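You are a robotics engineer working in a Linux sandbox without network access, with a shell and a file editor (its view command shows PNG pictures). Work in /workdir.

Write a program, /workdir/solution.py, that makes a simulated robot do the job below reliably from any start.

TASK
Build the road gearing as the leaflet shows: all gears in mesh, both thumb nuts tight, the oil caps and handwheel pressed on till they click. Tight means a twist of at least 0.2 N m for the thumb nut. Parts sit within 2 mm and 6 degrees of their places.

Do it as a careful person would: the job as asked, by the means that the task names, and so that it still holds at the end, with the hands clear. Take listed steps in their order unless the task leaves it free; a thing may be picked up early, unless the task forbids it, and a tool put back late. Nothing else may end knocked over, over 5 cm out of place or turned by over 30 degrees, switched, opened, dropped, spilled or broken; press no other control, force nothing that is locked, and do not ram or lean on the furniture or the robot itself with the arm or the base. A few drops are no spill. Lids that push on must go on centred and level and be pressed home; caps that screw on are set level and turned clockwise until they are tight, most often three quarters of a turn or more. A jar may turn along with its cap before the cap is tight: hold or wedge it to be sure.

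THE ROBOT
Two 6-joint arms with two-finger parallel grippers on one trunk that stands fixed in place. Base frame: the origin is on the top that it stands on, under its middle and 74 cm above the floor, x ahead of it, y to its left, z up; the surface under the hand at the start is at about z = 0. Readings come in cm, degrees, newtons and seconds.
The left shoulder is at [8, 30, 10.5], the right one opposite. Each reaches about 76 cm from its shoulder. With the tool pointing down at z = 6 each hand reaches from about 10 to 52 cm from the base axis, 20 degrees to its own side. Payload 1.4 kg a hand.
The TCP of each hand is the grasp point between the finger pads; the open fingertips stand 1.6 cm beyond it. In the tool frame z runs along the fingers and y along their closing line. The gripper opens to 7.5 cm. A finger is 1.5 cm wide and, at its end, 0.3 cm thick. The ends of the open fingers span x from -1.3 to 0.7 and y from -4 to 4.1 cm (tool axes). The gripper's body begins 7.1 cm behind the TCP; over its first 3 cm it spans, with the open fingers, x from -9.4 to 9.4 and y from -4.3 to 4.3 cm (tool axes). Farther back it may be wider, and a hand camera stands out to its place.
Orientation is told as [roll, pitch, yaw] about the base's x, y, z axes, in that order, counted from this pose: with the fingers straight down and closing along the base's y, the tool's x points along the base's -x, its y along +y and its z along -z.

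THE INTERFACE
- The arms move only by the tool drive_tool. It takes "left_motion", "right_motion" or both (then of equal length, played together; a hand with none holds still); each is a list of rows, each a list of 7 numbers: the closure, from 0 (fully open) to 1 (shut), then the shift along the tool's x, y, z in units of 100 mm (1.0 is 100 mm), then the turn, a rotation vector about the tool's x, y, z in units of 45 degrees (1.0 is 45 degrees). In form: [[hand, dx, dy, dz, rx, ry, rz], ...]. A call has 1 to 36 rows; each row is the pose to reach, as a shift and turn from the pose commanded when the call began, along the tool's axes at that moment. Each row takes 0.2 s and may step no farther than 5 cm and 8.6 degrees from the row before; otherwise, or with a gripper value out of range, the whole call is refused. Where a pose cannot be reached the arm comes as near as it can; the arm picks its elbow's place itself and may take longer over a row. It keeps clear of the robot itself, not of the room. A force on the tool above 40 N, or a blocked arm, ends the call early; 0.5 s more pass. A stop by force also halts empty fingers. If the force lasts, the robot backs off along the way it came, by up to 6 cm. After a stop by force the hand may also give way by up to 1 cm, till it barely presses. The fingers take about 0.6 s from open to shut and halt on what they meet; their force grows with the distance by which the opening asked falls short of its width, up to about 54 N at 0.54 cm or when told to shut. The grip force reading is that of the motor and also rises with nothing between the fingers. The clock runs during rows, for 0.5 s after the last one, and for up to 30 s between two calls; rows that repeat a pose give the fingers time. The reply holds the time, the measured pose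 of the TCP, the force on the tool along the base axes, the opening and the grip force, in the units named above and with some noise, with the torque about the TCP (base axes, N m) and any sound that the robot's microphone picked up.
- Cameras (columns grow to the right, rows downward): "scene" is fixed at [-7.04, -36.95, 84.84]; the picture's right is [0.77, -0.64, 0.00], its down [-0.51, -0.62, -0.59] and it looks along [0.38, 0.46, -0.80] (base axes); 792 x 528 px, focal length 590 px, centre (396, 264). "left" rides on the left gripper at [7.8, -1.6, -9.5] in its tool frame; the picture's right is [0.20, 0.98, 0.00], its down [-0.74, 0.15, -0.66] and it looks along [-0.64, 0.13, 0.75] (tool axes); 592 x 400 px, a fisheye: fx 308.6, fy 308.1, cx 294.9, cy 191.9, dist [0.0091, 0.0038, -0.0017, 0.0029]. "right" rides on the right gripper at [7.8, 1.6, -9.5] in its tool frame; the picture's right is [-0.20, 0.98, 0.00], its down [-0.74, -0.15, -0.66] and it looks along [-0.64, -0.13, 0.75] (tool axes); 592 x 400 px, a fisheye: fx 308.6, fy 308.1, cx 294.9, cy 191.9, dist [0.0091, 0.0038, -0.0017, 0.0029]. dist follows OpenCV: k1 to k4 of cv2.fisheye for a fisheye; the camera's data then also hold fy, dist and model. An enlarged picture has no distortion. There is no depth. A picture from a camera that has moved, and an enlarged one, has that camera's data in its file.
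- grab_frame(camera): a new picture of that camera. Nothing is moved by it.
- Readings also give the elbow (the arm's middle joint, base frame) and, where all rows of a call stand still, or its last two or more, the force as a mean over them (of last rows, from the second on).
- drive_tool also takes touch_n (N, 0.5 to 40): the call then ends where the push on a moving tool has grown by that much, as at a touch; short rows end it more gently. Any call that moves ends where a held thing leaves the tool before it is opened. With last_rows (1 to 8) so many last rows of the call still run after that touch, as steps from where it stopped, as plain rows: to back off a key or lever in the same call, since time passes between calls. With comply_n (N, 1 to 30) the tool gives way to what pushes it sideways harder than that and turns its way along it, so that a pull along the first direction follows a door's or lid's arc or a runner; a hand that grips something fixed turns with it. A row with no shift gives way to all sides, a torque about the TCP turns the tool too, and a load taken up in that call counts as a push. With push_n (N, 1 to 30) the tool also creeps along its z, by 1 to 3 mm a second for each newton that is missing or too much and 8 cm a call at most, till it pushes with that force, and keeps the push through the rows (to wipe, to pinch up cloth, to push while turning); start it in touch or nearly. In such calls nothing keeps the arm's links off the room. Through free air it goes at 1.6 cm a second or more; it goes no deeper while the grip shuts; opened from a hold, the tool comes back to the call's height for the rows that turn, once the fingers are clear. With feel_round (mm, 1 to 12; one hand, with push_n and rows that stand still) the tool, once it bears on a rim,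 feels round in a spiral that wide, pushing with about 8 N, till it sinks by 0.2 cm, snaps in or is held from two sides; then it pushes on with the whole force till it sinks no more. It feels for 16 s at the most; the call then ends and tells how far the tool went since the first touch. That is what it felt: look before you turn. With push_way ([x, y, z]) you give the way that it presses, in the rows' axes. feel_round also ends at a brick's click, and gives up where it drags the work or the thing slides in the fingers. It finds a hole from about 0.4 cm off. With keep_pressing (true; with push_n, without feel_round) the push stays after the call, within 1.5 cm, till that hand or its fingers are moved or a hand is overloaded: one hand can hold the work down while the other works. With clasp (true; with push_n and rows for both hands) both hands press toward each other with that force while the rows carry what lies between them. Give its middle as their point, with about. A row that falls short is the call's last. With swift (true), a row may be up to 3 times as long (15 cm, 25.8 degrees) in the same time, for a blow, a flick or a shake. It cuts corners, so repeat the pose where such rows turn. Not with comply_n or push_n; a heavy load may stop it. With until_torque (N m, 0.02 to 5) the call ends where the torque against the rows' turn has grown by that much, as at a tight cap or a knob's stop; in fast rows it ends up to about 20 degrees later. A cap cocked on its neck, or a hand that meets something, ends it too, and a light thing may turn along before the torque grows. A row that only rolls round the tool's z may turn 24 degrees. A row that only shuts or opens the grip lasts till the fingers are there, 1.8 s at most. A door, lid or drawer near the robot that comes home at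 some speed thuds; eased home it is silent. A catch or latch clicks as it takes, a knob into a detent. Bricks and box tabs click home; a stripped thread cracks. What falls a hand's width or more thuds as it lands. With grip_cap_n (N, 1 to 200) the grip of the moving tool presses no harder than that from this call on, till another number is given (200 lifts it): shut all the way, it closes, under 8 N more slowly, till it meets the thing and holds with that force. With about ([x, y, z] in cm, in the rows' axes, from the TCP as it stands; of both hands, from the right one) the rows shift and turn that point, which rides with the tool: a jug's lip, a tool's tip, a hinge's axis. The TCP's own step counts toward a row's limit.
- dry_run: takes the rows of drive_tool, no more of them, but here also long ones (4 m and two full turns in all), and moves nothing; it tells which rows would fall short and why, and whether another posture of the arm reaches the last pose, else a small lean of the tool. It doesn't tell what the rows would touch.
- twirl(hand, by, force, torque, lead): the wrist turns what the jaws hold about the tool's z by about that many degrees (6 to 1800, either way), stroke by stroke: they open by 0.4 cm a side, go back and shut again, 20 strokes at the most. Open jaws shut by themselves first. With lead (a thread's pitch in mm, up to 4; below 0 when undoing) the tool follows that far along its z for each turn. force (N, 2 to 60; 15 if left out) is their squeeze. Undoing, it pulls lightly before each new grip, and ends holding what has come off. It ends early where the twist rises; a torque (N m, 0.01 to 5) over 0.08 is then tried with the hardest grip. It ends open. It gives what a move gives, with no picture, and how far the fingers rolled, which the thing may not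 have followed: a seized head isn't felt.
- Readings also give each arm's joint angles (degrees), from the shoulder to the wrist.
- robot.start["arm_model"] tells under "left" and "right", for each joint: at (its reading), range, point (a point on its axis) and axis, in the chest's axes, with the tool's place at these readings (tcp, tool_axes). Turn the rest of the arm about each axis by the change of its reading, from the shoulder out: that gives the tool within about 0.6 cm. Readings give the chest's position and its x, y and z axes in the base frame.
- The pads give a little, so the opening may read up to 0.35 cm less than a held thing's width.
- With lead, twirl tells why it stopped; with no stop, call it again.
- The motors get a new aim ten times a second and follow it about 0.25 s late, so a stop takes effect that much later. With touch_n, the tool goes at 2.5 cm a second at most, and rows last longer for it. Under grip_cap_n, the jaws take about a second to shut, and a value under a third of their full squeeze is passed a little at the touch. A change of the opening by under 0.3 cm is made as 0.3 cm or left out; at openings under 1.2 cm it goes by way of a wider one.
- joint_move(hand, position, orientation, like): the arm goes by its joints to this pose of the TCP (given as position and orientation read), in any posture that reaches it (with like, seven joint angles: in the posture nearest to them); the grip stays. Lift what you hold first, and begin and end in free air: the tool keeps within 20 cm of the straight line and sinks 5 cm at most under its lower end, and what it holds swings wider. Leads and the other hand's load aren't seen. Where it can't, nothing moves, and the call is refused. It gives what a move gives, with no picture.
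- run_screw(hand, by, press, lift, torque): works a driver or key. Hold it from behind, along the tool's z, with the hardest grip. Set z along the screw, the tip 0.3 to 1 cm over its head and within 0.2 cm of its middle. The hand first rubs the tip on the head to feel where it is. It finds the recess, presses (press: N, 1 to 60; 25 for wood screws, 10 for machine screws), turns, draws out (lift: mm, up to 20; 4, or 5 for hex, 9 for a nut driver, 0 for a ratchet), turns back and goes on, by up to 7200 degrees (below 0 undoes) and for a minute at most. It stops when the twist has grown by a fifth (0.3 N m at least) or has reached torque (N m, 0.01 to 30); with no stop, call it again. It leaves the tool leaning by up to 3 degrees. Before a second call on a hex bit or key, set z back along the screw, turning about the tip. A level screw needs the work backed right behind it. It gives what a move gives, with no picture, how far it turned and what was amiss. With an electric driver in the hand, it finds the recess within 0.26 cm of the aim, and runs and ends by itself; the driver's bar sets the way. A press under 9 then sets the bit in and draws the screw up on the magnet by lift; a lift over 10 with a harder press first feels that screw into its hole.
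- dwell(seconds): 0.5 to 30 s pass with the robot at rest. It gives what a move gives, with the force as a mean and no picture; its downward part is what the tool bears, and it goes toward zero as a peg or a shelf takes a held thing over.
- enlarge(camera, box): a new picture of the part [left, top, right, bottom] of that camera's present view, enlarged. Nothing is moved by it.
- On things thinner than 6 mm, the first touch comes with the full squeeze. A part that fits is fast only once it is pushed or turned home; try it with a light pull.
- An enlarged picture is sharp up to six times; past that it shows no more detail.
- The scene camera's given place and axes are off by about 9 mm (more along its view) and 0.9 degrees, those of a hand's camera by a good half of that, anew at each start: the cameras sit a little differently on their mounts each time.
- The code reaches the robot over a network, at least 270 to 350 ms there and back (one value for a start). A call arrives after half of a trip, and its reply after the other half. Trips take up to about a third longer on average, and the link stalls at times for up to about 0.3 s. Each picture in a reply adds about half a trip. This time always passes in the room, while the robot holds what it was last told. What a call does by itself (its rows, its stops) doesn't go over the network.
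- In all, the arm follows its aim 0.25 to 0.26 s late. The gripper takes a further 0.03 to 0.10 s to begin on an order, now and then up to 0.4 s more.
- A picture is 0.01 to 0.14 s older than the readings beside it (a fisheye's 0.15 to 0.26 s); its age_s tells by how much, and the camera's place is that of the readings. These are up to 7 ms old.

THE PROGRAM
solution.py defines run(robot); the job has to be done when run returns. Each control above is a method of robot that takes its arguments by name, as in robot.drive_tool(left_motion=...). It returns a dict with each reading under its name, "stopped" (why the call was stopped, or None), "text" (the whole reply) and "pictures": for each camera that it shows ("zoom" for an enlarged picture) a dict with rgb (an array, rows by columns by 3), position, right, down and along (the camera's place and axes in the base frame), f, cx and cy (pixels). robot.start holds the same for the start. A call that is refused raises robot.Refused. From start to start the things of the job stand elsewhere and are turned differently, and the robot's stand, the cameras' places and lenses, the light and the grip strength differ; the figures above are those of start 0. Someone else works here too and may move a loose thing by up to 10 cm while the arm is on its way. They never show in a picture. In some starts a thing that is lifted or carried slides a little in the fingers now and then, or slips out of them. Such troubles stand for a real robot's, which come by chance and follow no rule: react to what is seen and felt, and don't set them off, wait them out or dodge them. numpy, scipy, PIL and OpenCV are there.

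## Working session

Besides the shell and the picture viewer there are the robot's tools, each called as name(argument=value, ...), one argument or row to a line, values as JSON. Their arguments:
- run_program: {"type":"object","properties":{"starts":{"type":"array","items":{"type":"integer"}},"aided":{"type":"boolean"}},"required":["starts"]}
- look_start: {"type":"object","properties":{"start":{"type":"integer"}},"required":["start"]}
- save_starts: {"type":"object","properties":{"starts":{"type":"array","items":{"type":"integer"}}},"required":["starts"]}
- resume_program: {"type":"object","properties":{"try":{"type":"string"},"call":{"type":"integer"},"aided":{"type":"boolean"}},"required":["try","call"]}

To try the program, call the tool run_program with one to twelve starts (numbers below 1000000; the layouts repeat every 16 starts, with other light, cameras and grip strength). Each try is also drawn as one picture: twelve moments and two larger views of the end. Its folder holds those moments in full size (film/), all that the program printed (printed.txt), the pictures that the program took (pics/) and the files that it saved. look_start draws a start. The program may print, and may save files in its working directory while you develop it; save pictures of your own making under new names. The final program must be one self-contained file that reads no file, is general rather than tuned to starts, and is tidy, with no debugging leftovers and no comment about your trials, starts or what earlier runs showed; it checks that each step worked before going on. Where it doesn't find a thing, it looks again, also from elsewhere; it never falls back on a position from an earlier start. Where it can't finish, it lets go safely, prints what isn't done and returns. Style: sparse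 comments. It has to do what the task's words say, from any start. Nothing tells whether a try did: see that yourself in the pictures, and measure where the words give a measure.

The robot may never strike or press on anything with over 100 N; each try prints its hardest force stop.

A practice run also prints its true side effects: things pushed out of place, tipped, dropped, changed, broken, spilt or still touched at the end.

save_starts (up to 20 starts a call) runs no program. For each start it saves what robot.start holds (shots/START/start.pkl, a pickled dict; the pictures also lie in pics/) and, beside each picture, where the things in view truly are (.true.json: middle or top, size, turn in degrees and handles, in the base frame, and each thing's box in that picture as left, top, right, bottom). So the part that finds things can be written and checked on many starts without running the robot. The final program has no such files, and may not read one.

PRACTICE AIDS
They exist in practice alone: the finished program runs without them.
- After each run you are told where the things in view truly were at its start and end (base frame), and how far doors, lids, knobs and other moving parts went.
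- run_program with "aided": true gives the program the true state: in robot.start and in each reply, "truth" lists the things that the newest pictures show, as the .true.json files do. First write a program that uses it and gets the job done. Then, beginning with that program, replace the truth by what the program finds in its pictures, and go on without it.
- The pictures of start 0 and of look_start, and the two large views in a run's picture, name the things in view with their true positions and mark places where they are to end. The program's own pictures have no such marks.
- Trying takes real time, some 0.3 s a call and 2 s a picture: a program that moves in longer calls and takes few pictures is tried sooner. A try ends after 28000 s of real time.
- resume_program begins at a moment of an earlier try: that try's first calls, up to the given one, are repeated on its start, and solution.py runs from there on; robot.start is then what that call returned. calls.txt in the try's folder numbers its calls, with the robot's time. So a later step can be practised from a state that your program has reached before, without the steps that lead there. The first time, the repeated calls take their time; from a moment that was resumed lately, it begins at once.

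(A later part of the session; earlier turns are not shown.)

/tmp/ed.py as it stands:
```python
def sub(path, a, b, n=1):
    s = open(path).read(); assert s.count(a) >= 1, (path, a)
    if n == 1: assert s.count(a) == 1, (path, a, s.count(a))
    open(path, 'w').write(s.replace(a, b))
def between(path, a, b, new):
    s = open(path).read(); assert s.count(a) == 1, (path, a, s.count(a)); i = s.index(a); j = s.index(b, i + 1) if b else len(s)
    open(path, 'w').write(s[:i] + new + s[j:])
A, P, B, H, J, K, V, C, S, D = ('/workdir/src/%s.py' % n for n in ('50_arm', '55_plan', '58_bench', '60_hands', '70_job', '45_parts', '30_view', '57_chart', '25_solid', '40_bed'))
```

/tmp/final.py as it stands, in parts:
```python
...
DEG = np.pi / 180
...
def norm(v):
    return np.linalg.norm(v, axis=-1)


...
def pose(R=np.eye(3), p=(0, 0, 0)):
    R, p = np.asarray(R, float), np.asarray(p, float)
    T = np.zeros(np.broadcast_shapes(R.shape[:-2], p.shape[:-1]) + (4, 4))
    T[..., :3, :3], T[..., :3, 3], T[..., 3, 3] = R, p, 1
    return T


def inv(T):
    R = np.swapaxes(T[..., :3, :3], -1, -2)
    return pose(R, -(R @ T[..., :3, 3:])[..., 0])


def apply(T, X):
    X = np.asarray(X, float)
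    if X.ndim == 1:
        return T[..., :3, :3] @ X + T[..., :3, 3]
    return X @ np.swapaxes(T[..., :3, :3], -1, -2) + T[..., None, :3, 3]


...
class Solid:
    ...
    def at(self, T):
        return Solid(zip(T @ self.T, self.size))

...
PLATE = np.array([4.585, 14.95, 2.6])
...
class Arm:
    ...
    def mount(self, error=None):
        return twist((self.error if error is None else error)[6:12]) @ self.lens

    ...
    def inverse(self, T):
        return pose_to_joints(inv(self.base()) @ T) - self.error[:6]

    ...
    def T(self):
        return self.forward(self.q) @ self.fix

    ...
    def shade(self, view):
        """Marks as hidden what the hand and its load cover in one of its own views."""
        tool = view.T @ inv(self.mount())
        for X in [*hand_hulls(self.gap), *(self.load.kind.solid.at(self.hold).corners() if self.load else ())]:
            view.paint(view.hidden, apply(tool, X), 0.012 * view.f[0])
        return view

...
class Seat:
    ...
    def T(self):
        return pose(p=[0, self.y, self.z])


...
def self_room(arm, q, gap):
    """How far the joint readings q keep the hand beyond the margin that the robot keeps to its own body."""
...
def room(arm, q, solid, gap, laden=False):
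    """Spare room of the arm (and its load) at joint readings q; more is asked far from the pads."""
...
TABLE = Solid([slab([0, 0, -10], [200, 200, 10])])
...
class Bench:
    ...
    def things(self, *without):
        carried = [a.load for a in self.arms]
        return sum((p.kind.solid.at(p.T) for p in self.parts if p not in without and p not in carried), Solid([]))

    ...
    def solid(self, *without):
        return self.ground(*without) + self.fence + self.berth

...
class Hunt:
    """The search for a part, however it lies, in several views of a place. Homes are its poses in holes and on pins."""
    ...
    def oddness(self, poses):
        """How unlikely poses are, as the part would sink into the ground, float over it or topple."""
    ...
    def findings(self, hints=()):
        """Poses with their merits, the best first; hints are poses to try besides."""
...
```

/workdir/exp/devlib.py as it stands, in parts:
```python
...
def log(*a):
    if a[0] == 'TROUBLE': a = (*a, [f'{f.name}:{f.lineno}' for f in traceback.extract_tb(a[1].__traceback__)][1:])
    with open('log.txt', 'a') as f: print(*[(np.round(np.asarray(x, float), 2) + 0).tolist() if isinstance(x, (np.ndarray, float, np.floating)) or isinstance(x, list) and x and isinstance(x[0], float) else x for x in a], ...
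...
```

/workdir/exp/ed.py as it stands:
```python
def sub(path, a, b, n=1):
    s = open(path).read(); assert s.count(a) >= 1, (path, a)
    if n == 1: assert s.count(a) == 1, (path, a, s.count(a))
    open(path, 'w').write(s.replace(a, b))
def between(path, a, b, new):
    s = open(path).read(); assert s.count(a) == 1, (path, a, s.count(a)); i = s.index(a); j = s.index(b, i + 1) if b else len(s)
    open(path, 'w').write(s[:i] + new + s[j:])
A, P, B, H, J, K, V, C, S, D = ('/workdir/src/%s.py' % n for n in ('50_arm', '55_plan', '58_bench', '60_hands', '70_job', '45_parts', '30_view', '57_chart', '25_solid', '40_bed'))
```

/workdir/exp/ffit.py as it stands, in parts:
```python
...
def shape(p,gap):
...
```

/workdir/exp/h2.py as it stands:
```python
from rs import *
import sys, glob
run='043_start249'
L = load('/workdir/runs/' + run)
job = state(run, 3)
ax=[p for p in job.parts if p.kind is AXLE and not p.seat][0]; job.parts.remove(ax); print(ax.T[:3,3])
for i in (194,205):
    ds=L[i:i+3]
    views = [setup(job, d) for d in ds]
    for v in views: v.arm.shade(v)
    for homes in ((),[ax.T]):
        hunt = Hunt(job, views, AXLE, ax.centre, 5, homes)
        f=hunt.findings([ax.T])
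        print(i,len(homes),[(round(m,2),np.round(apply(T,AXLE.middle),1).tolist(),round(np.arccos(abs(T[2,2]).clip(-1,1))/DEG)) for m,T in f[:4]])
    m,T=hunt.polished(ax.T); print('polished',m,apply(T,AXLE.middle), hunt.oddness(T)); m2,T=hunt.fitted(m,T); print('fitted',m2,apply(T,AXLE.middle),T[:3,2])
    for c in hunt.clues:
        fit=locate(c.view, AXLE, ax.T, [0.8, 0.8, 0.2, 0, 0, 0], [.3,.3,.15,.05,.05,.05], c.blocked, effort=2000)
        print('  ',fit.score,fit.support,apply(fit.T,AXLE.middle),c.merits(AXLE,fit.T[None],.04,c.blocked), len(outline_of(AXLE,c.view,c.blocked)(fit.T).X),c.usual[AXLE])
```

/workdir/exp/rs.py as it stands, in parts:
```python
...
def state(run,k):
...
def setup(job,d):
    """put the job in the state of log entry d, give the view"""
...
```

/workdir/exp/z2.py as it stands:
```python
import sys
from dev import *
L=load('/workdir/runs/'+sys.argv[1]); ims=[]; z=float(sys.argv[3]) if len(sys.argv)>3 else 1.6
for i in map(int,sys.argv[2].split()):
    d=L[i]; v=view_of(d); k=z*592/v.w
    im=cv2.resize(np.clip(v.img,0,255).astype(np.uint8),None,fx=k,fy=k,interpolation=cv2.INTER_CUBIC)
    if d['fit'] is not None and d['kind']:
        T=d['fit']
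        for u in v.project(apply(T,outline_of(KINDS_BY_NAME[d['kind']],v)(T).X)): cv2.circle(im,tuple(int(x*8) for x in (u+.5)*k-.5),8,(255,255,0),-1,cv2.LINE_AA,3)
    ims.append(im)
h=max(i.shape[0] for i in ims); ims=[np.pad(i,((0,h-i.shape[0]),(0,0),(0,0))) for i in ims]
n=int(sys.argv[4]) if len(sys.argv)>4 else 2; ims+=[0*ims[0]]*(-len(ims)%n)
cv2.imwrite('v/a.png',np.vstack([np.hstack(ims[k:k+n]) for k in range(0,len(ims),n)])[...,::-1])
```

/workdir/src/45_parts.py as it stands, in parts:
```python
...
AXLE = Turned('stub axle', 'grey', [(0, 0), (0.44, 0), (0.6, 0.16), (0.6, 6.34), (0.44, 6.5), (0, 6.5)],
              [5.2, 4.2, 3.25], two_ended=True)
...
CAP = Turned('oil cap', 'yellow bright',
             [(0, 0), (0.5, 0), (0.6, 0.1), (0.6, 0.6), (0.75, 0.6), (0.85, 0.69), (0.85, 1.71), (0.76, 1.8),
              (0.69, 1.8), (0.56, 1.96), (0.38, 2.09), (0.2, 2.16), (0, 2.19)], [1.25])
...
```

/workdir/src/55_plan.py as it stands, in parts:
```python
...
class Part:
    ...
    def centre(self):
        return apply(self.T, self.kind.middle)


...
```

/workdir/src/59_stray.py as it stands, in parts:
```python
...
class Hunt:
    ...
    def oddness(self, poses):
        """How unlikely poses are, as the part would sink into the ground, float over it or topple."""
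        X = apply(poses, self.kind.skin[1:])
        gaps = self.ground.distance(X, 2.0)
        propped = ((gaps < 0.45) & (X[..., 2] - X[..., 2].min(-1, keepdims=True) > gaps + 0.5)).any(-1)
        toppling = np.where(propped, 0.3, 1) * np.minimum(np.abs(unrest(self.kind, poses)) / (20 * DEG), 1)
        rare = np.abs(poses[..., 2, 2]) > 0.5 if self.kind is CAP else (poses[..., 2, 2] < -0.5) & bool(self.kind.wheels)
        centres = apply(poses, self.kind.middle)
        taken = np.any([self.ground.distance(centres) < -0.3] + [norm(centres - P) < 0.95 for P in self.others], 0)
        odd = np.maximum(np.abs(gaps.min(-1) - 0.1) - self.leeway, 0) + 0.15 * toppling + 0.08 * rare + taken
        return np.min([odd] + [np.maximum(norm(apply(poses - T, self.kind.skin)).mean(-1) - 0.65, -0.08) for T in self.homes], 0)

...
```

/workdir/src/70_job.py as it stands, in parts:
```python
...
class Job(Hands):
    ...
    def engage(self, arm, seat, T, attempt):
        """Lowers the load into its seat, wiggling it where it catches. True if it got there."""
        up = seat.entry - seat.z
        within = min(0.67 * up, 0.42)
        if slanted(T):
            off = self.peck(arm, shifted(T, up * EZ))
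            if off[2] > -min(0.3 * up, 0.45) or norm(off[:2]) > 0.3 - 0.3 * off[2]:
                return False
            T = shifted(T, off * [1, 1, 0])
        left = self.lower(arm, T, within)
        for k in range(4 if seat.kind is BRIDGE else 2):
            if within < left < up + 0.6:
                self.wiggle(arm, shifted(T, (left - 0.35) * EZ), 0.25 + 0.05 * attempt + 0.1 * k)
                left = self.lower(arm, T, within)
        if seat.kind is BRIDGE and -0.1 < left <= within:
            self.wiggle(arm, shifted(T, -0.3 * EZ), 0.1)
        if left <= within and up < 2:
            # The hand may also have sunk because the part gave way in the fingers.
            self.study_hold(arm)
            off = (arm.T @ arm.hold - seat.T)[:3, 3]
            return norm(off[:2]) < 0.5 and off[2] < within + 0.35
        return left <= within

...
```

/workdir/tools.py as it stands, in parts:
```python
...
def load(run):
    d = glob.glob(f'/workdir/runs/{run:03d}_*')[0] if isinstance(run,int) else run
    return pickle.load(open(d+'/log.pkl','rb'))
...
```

```bash
cd /workdir && ./py exp/z2.py 044_start270 "244 246 248 256 259 264 405 407 443 446 447 448" 0.75 4; grep -n "2465\|2450\|2440\|243[0-9]\|244[0-9]" runs/044_start270/calls.txt | head -3; n=$(grep -n "66 N" runs/044_start270/calls.txt | head -1 | cut -d: -f1); sed -n "$((n-3)),$((n+1))p" runs/044_start270/calls.txt | cut -c1-300
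```

```text
1209:1209 2430.5 s drive_tool
1210:1210 2432.3 s drive_tool
1211:1211 2432.7 s grab_framesed: invalid option -- '3'
Usage: sed [OPTION]... {script-only-if-no-other-script} [input-file]...

  -n, --quiet, --silent
                 suppress automatic printing of pattern space
      --debug
                 annotate program execution
  -e script, --expression=script
                 add the script to the commands to be executed
  -f script-file, --file=script-file
                 add the contents of script-file to the commands to be executed
  --follow-symlinks
                 follow symlinks when processing in place
  -i[SUFFIX], --in-place[=SUFFIX]
                 edit files in place (makes backup if SUFFIX supplied)
  -l N, --line-length=N
                 specify the desired line-wrap length for the 'l' command
  --posix
                 disable all GNU extensions.
  -E, -r, --regexp-extended
                 use extended regular expressions in the script
                 (for portability use POSIX -E).
  -s, --separate
                 consider files as separate rather than as a single,
                 continuous long stream.
      --sandbox
                 operate in sandbox mode (disable e/r/w commands).
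  -u, --unbuffered
                 load minimal amounts of data from the input files and flush
                 the output buffers more often
  -z, --null-data
                 separate lines by NUL characters
      --help     display this help and exit
      --version  output version information and exit

If no -e, --expression, -f, or --file option is given, then the first
non-option argument is taken as the sed script to interpret.  All
remaining arguments are names of input files; if no input files are
specified, then the standard input is read.

GNU sed home page: <https://www.gnu.org/software/sed/>.
General help using GNU software: <https://www.gnu.org/gethelp/>.
```

View /workdir/v/a.png

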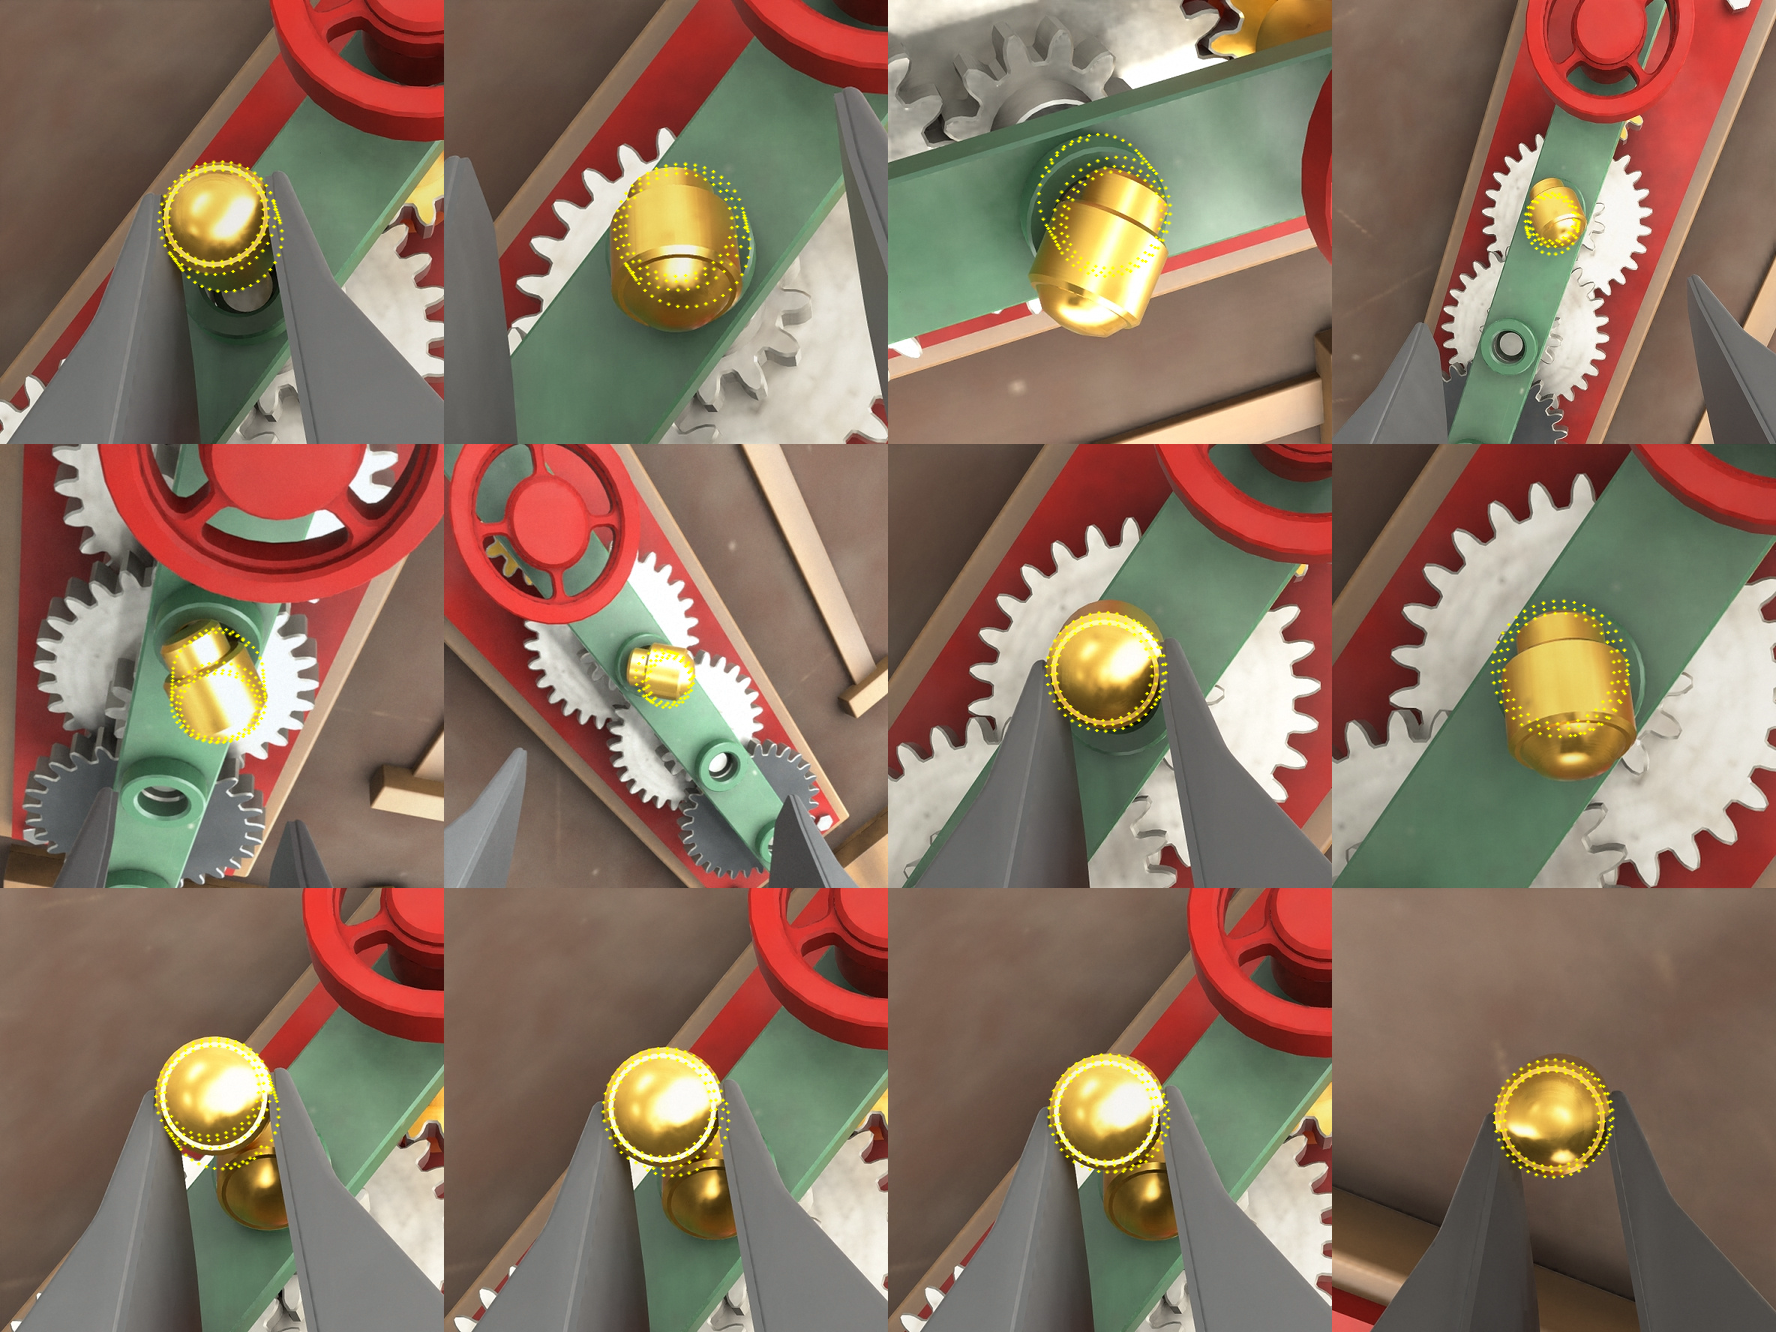

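```bash
cd /workdir && cat > exp/cs.py <<'EOF'
import glob,re
rows=[]
for f in sorted(glob.glob('/workdir/runs/0[34]*/log.txt')):
    if f.split('/')[-2][:3] < '036': continue
    cur=None
    for l in open(f):
        if l.startswith('MOUNT oil'): cur=dict(run=f.split('/')[-2],peck=[],low=[],slant=float(re.findall(r'slant \[[\d.]+, ([\d.]+)',l)[0]))
        elif cur is None: continue
        elif l.startswith('  peck'): cur['peck'].append(float(re.findall(r'-?[\d.]+',l)[2]))
        elif l.startswith('  lower'): cur['low'].append(float(re.findall(r'-?[\d.]+',l)[2]))
        elif l.startswith('  placed'):
            cur['ok']=float(l.split()[-1]); rows.append(cur); cur=None
        elif l.startswith('TROUBLE'): cur=None
rows=[r for r in rows if r['low']]
print(len(rows))
import numpy as np
print('low pct',np.percentile([r['low'][-1] for r in rows],[5,25,50,75,90,95]),'peck pct',np.percentile([r['peck'][-1] for r in rows if r['peck']],[5,25,50,75,90,95]))
for r in sorted(rows,key=lambda r:-r['low'][-1])[:22]: print(r)
print([r for r in rows if r['ok']<.5])
EOF
./py exp/cs.py | cut -c1-400
cat > exp/h3.py <<'EOF'
from rs import *
run='044_start270'
L = load('/workdir/runs/' + run)
job = state(run, 15)
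for i in (256,264):
    ds=L[i:i+3]
    views = [setup(job, d) for d in ds]
    for v in views: v.arm.shade(v)
    job.parts=[p for p in job.parts if not (p.kind is CAP and norm(p.centre-[0,3,9.8])<2)]
    for homes in ([pose(p=[0,3.04,8.73])],()):
        hunt = Hunt(job, views, CAP, np.array([.3,2.7,9.8]), 5, homes)
        f=hunt.findings()
        print(i,len(homes),[(round(float(m),2),np.round(apply(T,CAP.middle),1).tolist(),round(np.arccos(T[2,2].clip(-1,1))/DEG),round(float(hunt.oddness(T)),2)) for m,T in f[:5]])
    odd=hunt.oddness; hunt.oddness=lambda P: np.zeros(P.shape[:-2])
    f=hunt.findings()
    print(i,'no odd',[(round(float(m),2),np.round(apply(T,CAP.middle),1).tolist(),round(np.arccos(T[2,2].clip(-1,1))/DEG),round(float(odd(T)),2)) for m,T in f[:5]])
d=L[448]; v=setup(job,d); arm=v.arm; q=v.q if hasattr(v,'q') else None
tool=v.T@inv(arm.mount()); print(tool.round(2)); Q=arm.inverse(tool)[None]; print(Q/DEG)
for name,s in (('furn',job.furniture),('things',job.things()),('table',TABLE),('fence',job.fence),('berth',job.berth)): print(name,room(arm,Q,s,1.6))
print('self',self_room(arm,Q,1.6))
EOF
./py exp/h3.py
```

```text
102
low pct [-0.08   0.02   0.075  0.14   0.199  0.23 ] peck pct [-0.6625 -0.5525 -0.51   -0.4275 -0.375  -0.3125]
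{'run': '036_start238', 'peck': [-0.17], 'low': [0.4, 0.4, 0.39, 0.41, 0.42, 0.37], 'slant': 54.0, 'ok': 0.23}
{'run': '044_start270', 'peck': [-0.15, -0.19], 'low': [0.38, 0.37], 'slant': 54.0, 'ok': 0.23}
{'run': '036_start236', 'peck': [-0.28], 'low': [0.28], 'slant': 54.0, 'ok': 0.69}
{'run': '042_start241', 'peck': [-0.29], 'low': [0.28], 'slant': 48.0, 'ok': 0.69}
{'run': '036_start237', 'peck': [-0.32], 'low': [0.25], 'slant': 54.0, 'ok': 0.69}
{'run': '036_start233', 'peck': [-0.32], 'low': [0.23], 'slant': 54.0, 'ok': 0.68}
{'run': '036_start234', 'peck': [-0.38], 'low': [0.23], 'slant': 48.0, 'ok': 0.71}
{'run': '044_start270', 'peck': [-0.37], 'low': [0.22], 'slant': 48.0, 'ok': 0.26}
{'run': '042_start242', 'peck': [-0.33], 'low': [0.21], 'slant': 48.0, 'ok': 0.7}
{'run': '044_start270', 'peck': [], 'low': [0.21], 'slant': 6.0, 'ok': 0.67}
{'run': '043_start251', 'peck': [-0.4], 'low': [0.2], 'slant': 48.0, 'ok': 0.69}
{'run': '043_start255', 'peck': [-0.37], 'low': [0.19], 'slant': 48.0, 'ok': 0.67}
{'run': '036_start235', 'peck': [-0.42], 'low': [0.18], 'slant': 54.0, 'ok': 0.67}
{'run': '042_start240', 'peck': [-0.4], 'low': [0.18], 'slant': 54.0, 'ok': 0.68}
{'run': '042_start245', 'peck': [-0.39], 'low': [0.18], 'slant': 54.0, 'ok': 0.68}
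{'run': '044_start260', 'peck': [-0.38], 'low': [0.18], 'slant': 54.0, 'ok': 0.71}
{'run': '044_start263', 'peck': [-0.03, -0.4], 'low': [0.18], 'slant': 48.0, 'ok': 0.72}
{'run': '044_start270', 'peck': [-0.08, -0.06, -0.04, -0.08, -0.38], 'low': [0.18], 'slant': 54.0, 'ok': 0.72}
{'run': '042_start244', 'peck': [-0.43], 'low': [0.17], 'slant': 48.0, 'ok': 0.67}
{'run': '042_start247', 'peck': [-0.41], 'low': [0.17], 'slant': 54.0, 'ok': 0.72}
{'run': '042_start247', 'peck': [-0.4], 'low': [0.17], 'slant': 54.0, 'ok': 0.72}
{'run': '043_start252', 'peck': [-0.42], 'low': [0.16], 'slant': 48.0, 'ok': 0.68}
[{'run': '036_start238', 'peck': [-0.17], 'low': [0.4, 0.4, 0.39, 0.41, 0.42, 0.37], 'slant': 54.0, 'ok': 0.23}, {'run': '044_start270', 'peck': [-0.15, -0.19], 'low': [0.38, 0.37], 'slant': 54.0, 'ok': 0.23}, {'run': '044_start270', 'peck': [-0.37], 'low': [0.22], 'slant': 48.0, 'ok': 0.26}]
256 1 [(0.79, [0.2, 2.8, 9.9], 9, -0.08), (0.69, [0.1, 2.8, 9.8], 21, -0.08), (0.64, [0.3, 2.9, 9.8], 120, 0.04), (0.54, [0.1, 2.8, 10.0], 137, 0.11), (0.51, [0.2, 3.0, 9.6], 138, 0.09)]
256 0 [(0.64, [0.3, 2.9, 9.8], 120, 0.04), (0.53, [0.2, 2.8, 10.0], 143, 0.09), (0.52, [0.2, 2.7, 9.8], 11, 0.1), (0.51, [0.2, 3.0, 9.6], 138, 0.09), (0.5, [0.3, 2.8, 9.6], 98, 0.02)]
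256 no odd [(0.9, [0.2, 2.8, 10.1], 64, 0.15), (0.73, [0.0, 2.8, 10.2], 34, 0.23), (0.73, [0.1, 2.7, 10.1], 132, 0.14), (0.68, [0.2, 2.7, 9.8], 11, 0.1), (0.66, [0.1, 3.0, 9.8], 151, 0.15)]
264 1 [(0.81, [0.2, 2.7, 10.0], 9, -0.03), (0.59, [-0.3, 3.0, 9.7], 35, 0.01), (0.55, [0.2, 3.0, 9.4], 139, 0.08), (0.54, [0.3, 2.6, 10.2], 141, 0.08), (0.49, [0.3, 2.8, 9.6], 88, 0.0)]
264 0 [(0.67, [0.2, 2.8, 10.0], 64, 0.15), (0.54, [0.3, 2.6, 10.2], 141, 0.08), (0.51, [0.1, 2.9, 9.9], 139, 0.1), (0.49, [0.3, 2.8, 9.6], 88, 0.0), (0.49, [0.2, 3.0, 9.3], 136, 0.09)]
264 no odd [(0.9, [0.2, 2.8, 10.0], 64, 0.15), (0.74, [0.2, 2.7, 10.0], 11, 0.16), (0.73, [0.2, 2.7, 10.0], 14, 0.18), (0.72, [0.2, 2.7, 10.1], 163, 0.23), (0.71, [0.2, 2.7, 10.1], 171, 0.23)]
[[ -0.85  -0.52   0.02 -10.83]
 [ -0.52   0.84  -0.17  -9.12]
 [  0.07  -0.15  -0.99   4.55]
 [  0.     0.     0.     1.  ]]
[[ 61.3    8.85 115.17  67.58  -4.65 -31.  ]]
furn [3.5]
things [0.65]
table [2.63]
fence [3.5]
berth [3.5]
self [8.87]
```

```bash
cd /workdir && ./py - <<'EOF'
from ed import *
Y='src/59_stray.py'
sub(J,"within = min(0.67 * up, 0.42)","within = min(0.58 * up, 0.42)")
sub(J,"off[2] > -min(0.3 * up, 0.45)","off[2] > -min(0.42 * up, 0.45)")
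sub(Y,"""        toppling = np.where(propped, 0.3, 1) *""","""        propped |= X[..., 2].min(-1) > PLATE[2] + 0.5
        toppling = np.where(propped, 0.3, 1) *""")
sub(Y,"""        return np.min([odd] + [np.maximum(norm(apply(poses - T, self.kind.skin)).mean(-1) - 0.65, -0.08) for T in self.homes], 0)""",
"""        from_homes = [norm(apply(poses - T, self.kind.skin)).mean(-1) - 0.5 for T in self.homes]
        # An axle in its hole mirrors the wood, and so shows less than other parts.
        return np.min([odd] + [np.maximum(off, 0) - 0.12 * (self.kind is AXLE) for off in from_homes], 0)""")
EOF
sed -i '/^d=L\[448\]/,$d' exp/h3.py; cat >> exp/h3.py <<'EOF'
d=L[448]; v=setup(job,d); arm=v.arm
tool=v.T@inv(arm.mount()); Q=arm.inverse(tool)[None]
for p in job.parts: print(p.kind.name,p.centre.round(1),room(arm,Q,p.kind.solid.at(p.T),1.6)) if room(arm,Q,p.kind.solid.at(p.T),1.6)<3 else None
print(job.rest.round(1))
EOF
./py exp/h3.py | grep -v "no odd"; ./py exp/h2.py | grep -E "^[0-9]+ 1" | cut -c1-120; sed -n 1205,1232p runs/044_start270/calls.txt | tr '\n' ';'; ls runs/044_start270/film; sed -n 60,200p src/55_plan.py
```

```text
256 1 [(0.83, [0.2, 2.8, 10.1], 64, 0.04), (0.68, [0.2, 2.8, 9.9], 115, 0.04), (0.67, [0.2, 2.8, 9.9], 9, 0.0), (0.57, [0.2, 2.7, 10.0], 24, 0.02), (0.51, [0.3, 2.9, 10.0], 89, 0.0)]
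256 0 [(0.83, [0.2, 2.8, 10.1], 64, 0.04), (0.68, [0.2, 2.8, 9.9], 115, 0.04), (0.59, [0.4, 2.9, 9.4], 85, 0.01), (0.51, [0.3, 2.9, 10.0], 89, 0.0), (0.5, [0.3, 2.8, 9.6], 98, 0.02)]
264 1 [(0.83, [0.2, 2.8, 10.0], 64, 0.04), (0.7, [0.1, 2.6, 9.9], 6, 0.0), (0.58, [-0.3, 2.8, 9.9], 18, 0.0), (0.56, [0.2, 3.0, 9.5], 141, 0.08), (0.53, [0.2, 2.7, 10.1], 171, 0.12)]
264 0 [(0.83, [0.2, 2.8, 10.0], 64, 0.04), (0.58, [0.3, 2.7, 9.9], 14, 0.11), (0.56, [0.2, 3.0, 9.5], 141, 0.08), (0.53, [0.2, 2.7, 10.1], 171, 0.12), (0.49, [0.3, 2.8, 9.6], 88, 0.0)]
stub axle [ 0.  -2.1  5.2] [2.45]
stub axle [ 0.  -7.2  5.2] [1.47]
bearing bridge [ 0.  -0.1  8.2] [0.65]
final drive gear [ 0.  -7.2  6.7] [1.51]
oil cap [-10.7  -9.2   1.7] [0.12]
double gear [ 0.  -2.1  6.2] [2.43]
[[-1.  -0.   0.  11.8]
 [ 0.  -1.   0.  -0.7]
 [ 0.   0.   1.   0. ]
 [ 0.   0.   0.   1. ]]
194 1 [(np.float64(1.01), [8.9, -21.3, 3.3], 4), (np.float64(0.99), [9.0, -21.2, 3.6], 1), (np.float64(0.37), [8.7, -20.
205 1 [(np.float64(0.8), [8.5, -21.3, 3.2], 1), (np.float64(0.78), [8.5, -21.3, 3.2], 1), (np.float64(0.37), [9.6, -19.9
1205 2424.7 s drive_tool;1206 2426.5 s drive_tool;1207 2427.8 s drive_tool;1208 2429.2 s drive_tool;1209 2430.5 s drive_tool;1210 2432.3 s drive_tool;1211 2432.7 s grab_frame;1212 2434.1 s drive_tool;1213 2434.5 s grab_frame;1214 2435.0 s enlarge;1215 2436.9 s drive_tool;1216 2438.2 s drive_tool;1217 2438.5 s enlarge;1218 2445.1 s drive_tool;1219 2446.3 s drive_tool;1220 2448.4 s drive_tool;1221 2448.7 s enlarge;1222 2455.5 s drive_tool;1223 2455.8 s enlarge;1224 2457.3 s drive_tool;1225 2459.2 s drive_tool;1226 2460.6 s drive_tool;1227 2462.6 s drive_tool;1228 2464.9 s drive_tool;1229 2466.2 s drive_tool;1230 2467.7 s drive_tool;1231 2469.9 s drive_tool;1232 2475.5 s drive_tool;00_0s.png
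01_63s.png
02_150s.png
03_374s.png
04_632s.png
05_874s.png
06_1199s.png
07_1646s.png
08_2074s.png
09_2554s.png
10_2983s.png
11_3243s.png
    else:
        for (k, z), pitch, back in itertools.product(enumerate(kind.grips), np.arange(-90, 91, 6), (0, 0.22, 0.42)):
            R = tool_pose([0, 0, 0], 0, pitch * DEG)[:3, :3]
            rows.append((pose(R, z * EZ - R @ (PAD + back * EZ)), kind.width(z), 0.7 * k + 2 * back, pitch))
    fits = [(kind.solid.distance(apply(G, balls(w + 0.7)[:, :3])) - balls(w + 0.7)[:, 3]).min() > 0.12 for G, w, *_ in rows]
    return Grasps(*(np.array(column) for column in zip(*itertools.compress(rows, fits))))


@functools.cache
def sized_balls(gap):
    return hand_balls(gap)


def balls(gap):
    return sized_balls(round(float(gap), 1))


def to_segment(P, a, b):
    a, b = np.asarray(a, float)[..., None, :], np.asarray(b, float)[..., None, :]
    t = np.clip(((P - a) * (b - a)).sum(-1) / ((b - a) ** 2).sum(-1), 0, 1)
    return norm(P - a - t[..., None] * (b - a))


def to_box(P, half):
    return norm(np.maximum(np.abs(P) - half, 0))


def self_room(arm, q, gap):
    """How far the joint readings q keep the hand beyond the margin that the robot keeps to its own body."""
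    half = np.concatenate([FINGER_GUARD + [0, gap / 2, 0, 0], BODY_GUARD])
    hand = np.concatenate([half, half * [1, -1, 1, 1], LENS_GUARD * [1, np.sign(arm.lens[1, 3]), 1, 1]])
    root, r, rooms = arm.root[:3, 3], np.append(hand[:, 3], np.full(9, 4.7)), []
    for Q, allowance in ((q, 0.0), (q + arm.error[:6], 0.5)):
        limbs, P = limb_points(Q), apply(joints_to_pose(Q), hand[:, :3])
        own = np.min([to_box(P + root[2] * EZ, FOOT_GUARD) - 3.2, to_box(P @ spin(EZ, Q[:, 0]) - EX, [0.6, 3.8, 0.6]) - 2.3,
                      to_segment(P, (SHOULDER + 0.4) * ring(Q[:, 0]), limbs[:, 2]) - 4.4], 0)
        P = np.concatenate([P, limbs[:, 2:]], 1) + root
        other = P - root * [1, -1, 0]
        rest = np.min([to_box(other, FOOT_GUARD) - 3.2,
                       corner_distance(norm(other[..., :2]) - 4.1, np.abs(other[..., 2] - root[2]) - 0.6) - 2.3,
                       corner_distance(norm(P[..., :2]) - 5.1, P[..., 2] - 5.6),
                       to_segment(P, [0.3, 0, 8.7], [-17, 0, 70]) - 3.4], 0)
        rooms += [d.min(1) + allowance for d in (own - hand[:, 3], rest - r, norm(P[:, -9:, :2]) - 8.6)]
    return np.min(rooms, 0) - arm.caution


def room(arm, q, solid, gap, laden=False):
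    """Spare room of the arm (and its load) at joint readings q; more is asked far from the pads."""
    hand = balls(gap)
    if laden and arm.load:
        hand = np.concatenate([hand, np.pad(apply(arm.hold, arm.load.kind.skin), ((0, 0), (0, 1)))])
    need = hand[:, 3] + 0.08 + 0.07 * norm(hand[:, :3] - PAD) * (hand[:, 3] > 0)
    spare = (solid.distance(apply(arm.forward(q), hand[:, :3]), 8.5) - need).min(1)
    limbs = apply(arm.base(), limb_points(q + arm.error[:6]))
    return np.minimum(spare, solid.distance(limbs, 9.0).min(1) - 5.5)


def stand_solid(arm):
    """The arm's column, its foot plate and the mast."""
    x, y, z = arm.root[:3, 3]
    mast = Solid([drum(5.4, 0, 4), drum(4.6, 4, 10), rod(np.array([1, 0, 5.0]), np.array([-16, 0, 70.0]), 2.8, 0),
                  slab([-12, 0, 68], [4, 6, 4])])
    return (Solid([drum(4.6, -z, 2), slab([0, 0, 0.2 - z], [3.9, 10.2, 0.2])]) + mast.at(pose(p=[-x, -y, -z]))).at(arm.base())


def rod(a, b, radius, beyond):
    return pose(aligning(EZ, unit(b - a)), (a + b) / 2), np.array([radius, radius, norm(b - a) / 2 + beyond, radius])


def arm_solid(arm, q=None):
    q = arm.q if q is None else q
    true = q + arm.error[:6]
    limbs, bend = limb_points(true), true[1] + true[2]
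    crook = limbs[2] + 6 * (np.sin(bend) * EZ - np.cos(bend) * ring(true[0]))
    shoulder, crook, elbow, wrist, hand, motor = apply(arm.base(), [SHOULDER * ring(true[0]), crook, *limbs[[2, 7, 9, 10]]])
    return (Solid([rod(shoulder, elbow, 4.6, 3), rod(elbow, crook, 5.8, 3.8), rod(crook, wrist, 5, 3.5), rod(wrist, hand, 5, 3),
                   rod(hand, motor, 3.8, 3.2)])
            + Solid([slab([-4.4, 0, -11.5], [5.6, 5.5, 7]), slab([-2.2, 0, -1.5], [3.2, 4.6, 3.2]),
                     slab([5, 0, -11], [5.5, 3.5, 3])]).at(arm.forward(q))
            + (arm.load.kind.solid.at(arm.forward(q) @ arm.hold) if arm.load else Solid([])))


def reach_costs(arm, poses, solid, gaps, lifts, give=0.0):
    """For each tool pose, a cost (inf if it can't be) of standing there and at the given lifts above it."""
    cost, solid = np.zeros(len(poses)), solid + arm.beside
    for level, lift in enumerate(lifts):
        alive = np.flatnonzero(cost < np.inf)
        q = arm.inverse(pose(p=np.multiply.outer(np.broadcast_to(lift, len(poses))[alive], EZ)) @ poses[alive])
        slack = arm.slack(q)
        slack[q[:, 0] * np.sign(arm.root[1, 3]) < -PAST_MAST] = 0
        for bad in arm.shunned:
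            slack[np.abs(q - bad).max(1) < 9 * DEG] = 0
        stretch = np.clip(1 - q[:, 2] / (70 * DEG), 0, 1)
        cost[alive] += np.where(slack > 3.5 * DEG, np.clip(1 - slack / (14 * DEG), 0, 1) * 0.8 + 0.5 * stretch, np.inf)
        alive, q = alive[slack > 3.5 * DEG], q[slack > 3.5 * DEG]
        for gap in np.unique(gaps[alive]):
            pick = gaps[alive] == gap
            own, spare = self_room(arm, q[pick], gap) + 2 * give, room(arm, q[pick], solid, gap)
            cost[alive[pick]] += np.where((own > 0) & (spare > 0), np.clip(1 - own / 3, 0, 1) * 1.5
                                          + np.clip(1 - spare / (0.8 if level else 0.4), 0, 1), np.inf)
    return cost


def find_route(arm, goal, solid, margin=1.3):
    """Joint readings to pass on a clear way to goal, or None. Near its ends the way may be as narrow as they are."""
    ends, gap = np.array([arm.q, goal]), max(arm.gap, arm.opening)
    at_ends, own_at_ends = room(arm, ends, solid, gap, True), self_room(arm, ends, gap)
    corners = [[0, 0, 1.6], [8, 0, -10], [-9, 0, -8]]

    def clear(Q, ease):
        P = apply(arm.forward(Q), corners)
        away = np.stack([norm(P - end).max(1) for end in apply(arm.forward(ends), corners)], 1)
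        need = np.minimum((at_ends - 0.15 + 0.2 * ease * away).min(1), margin * ease ** 0.5)
        own = np.minimum((own_at_ends - 0.3 + 0.15 * ease * away).min(1), 2.0 * ease ** 0.5)
        return (self_room(arm, Q, gap) > own) & (room(arm, Q, solid, gap, True) > need)

    T, rng = arm.forward(ends), np.random.default_rng(0)
    lifted = [arm.inverse(S) for d in (3, 7) for S in (shifted(T, d * EZ), T @ pose(p=-d * EZ))]
    stops = [Q - angle * DEG * np.eye(6)[1] for Q in [ends] + lifted for angle in ((10, 22, 36) if Q is ends else (0, 16))]
    share, spread = rng.uniform(-0.3, 1.3, (500, 1)).clip(0, 1), rng.uniform(0.3, 1.3, (500, 1))
    detours = rng.normal([0, -14, -8, 0, 0, 0], [14, 14, 14, 25, 22, 25], (500, 6)) * DEG
    strewn = ends[0] + share * (goal - ends[0]) + spread * detours
    for count, ease in ((0, 1.0), (200, 1.0), (500, 0.25)):
        nodes = np.concatenate(stops + [strewn[:count]])
        nodes = nodes[arm.slack(nodes) > DEG]
        nodes = np.concatenate([ends, nodes[clear(nodes, ease)]])
        lengths, passed = (np.abs(nodes[:, None] - nodes) * [1.5, 2, 1.5, 1, 1, 1]).max(2) + 0.1, set()
        for _ in range(400):
            before, route = dijkstra(lengths, indices=1, return_predecessors=True)[1], [0]
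            while before[route[-1]] >= 0:
                route.append(before[route[-1]])
            if len(route) == 1:
                break
            for a, b in zip(route, route[1:]):
                path = joint_path(nodes[[a, b]], 2 * DEG)[1:]
                if (a, b) not in passed and not (clear(path[::4], ease).all() and clear(path, ease).all()):
                    lengths[a, b] = lengths[b, a] = np.inf
                    break
                passed.add((a, b))
            else:
                return list(nodes[route[1:]])
```

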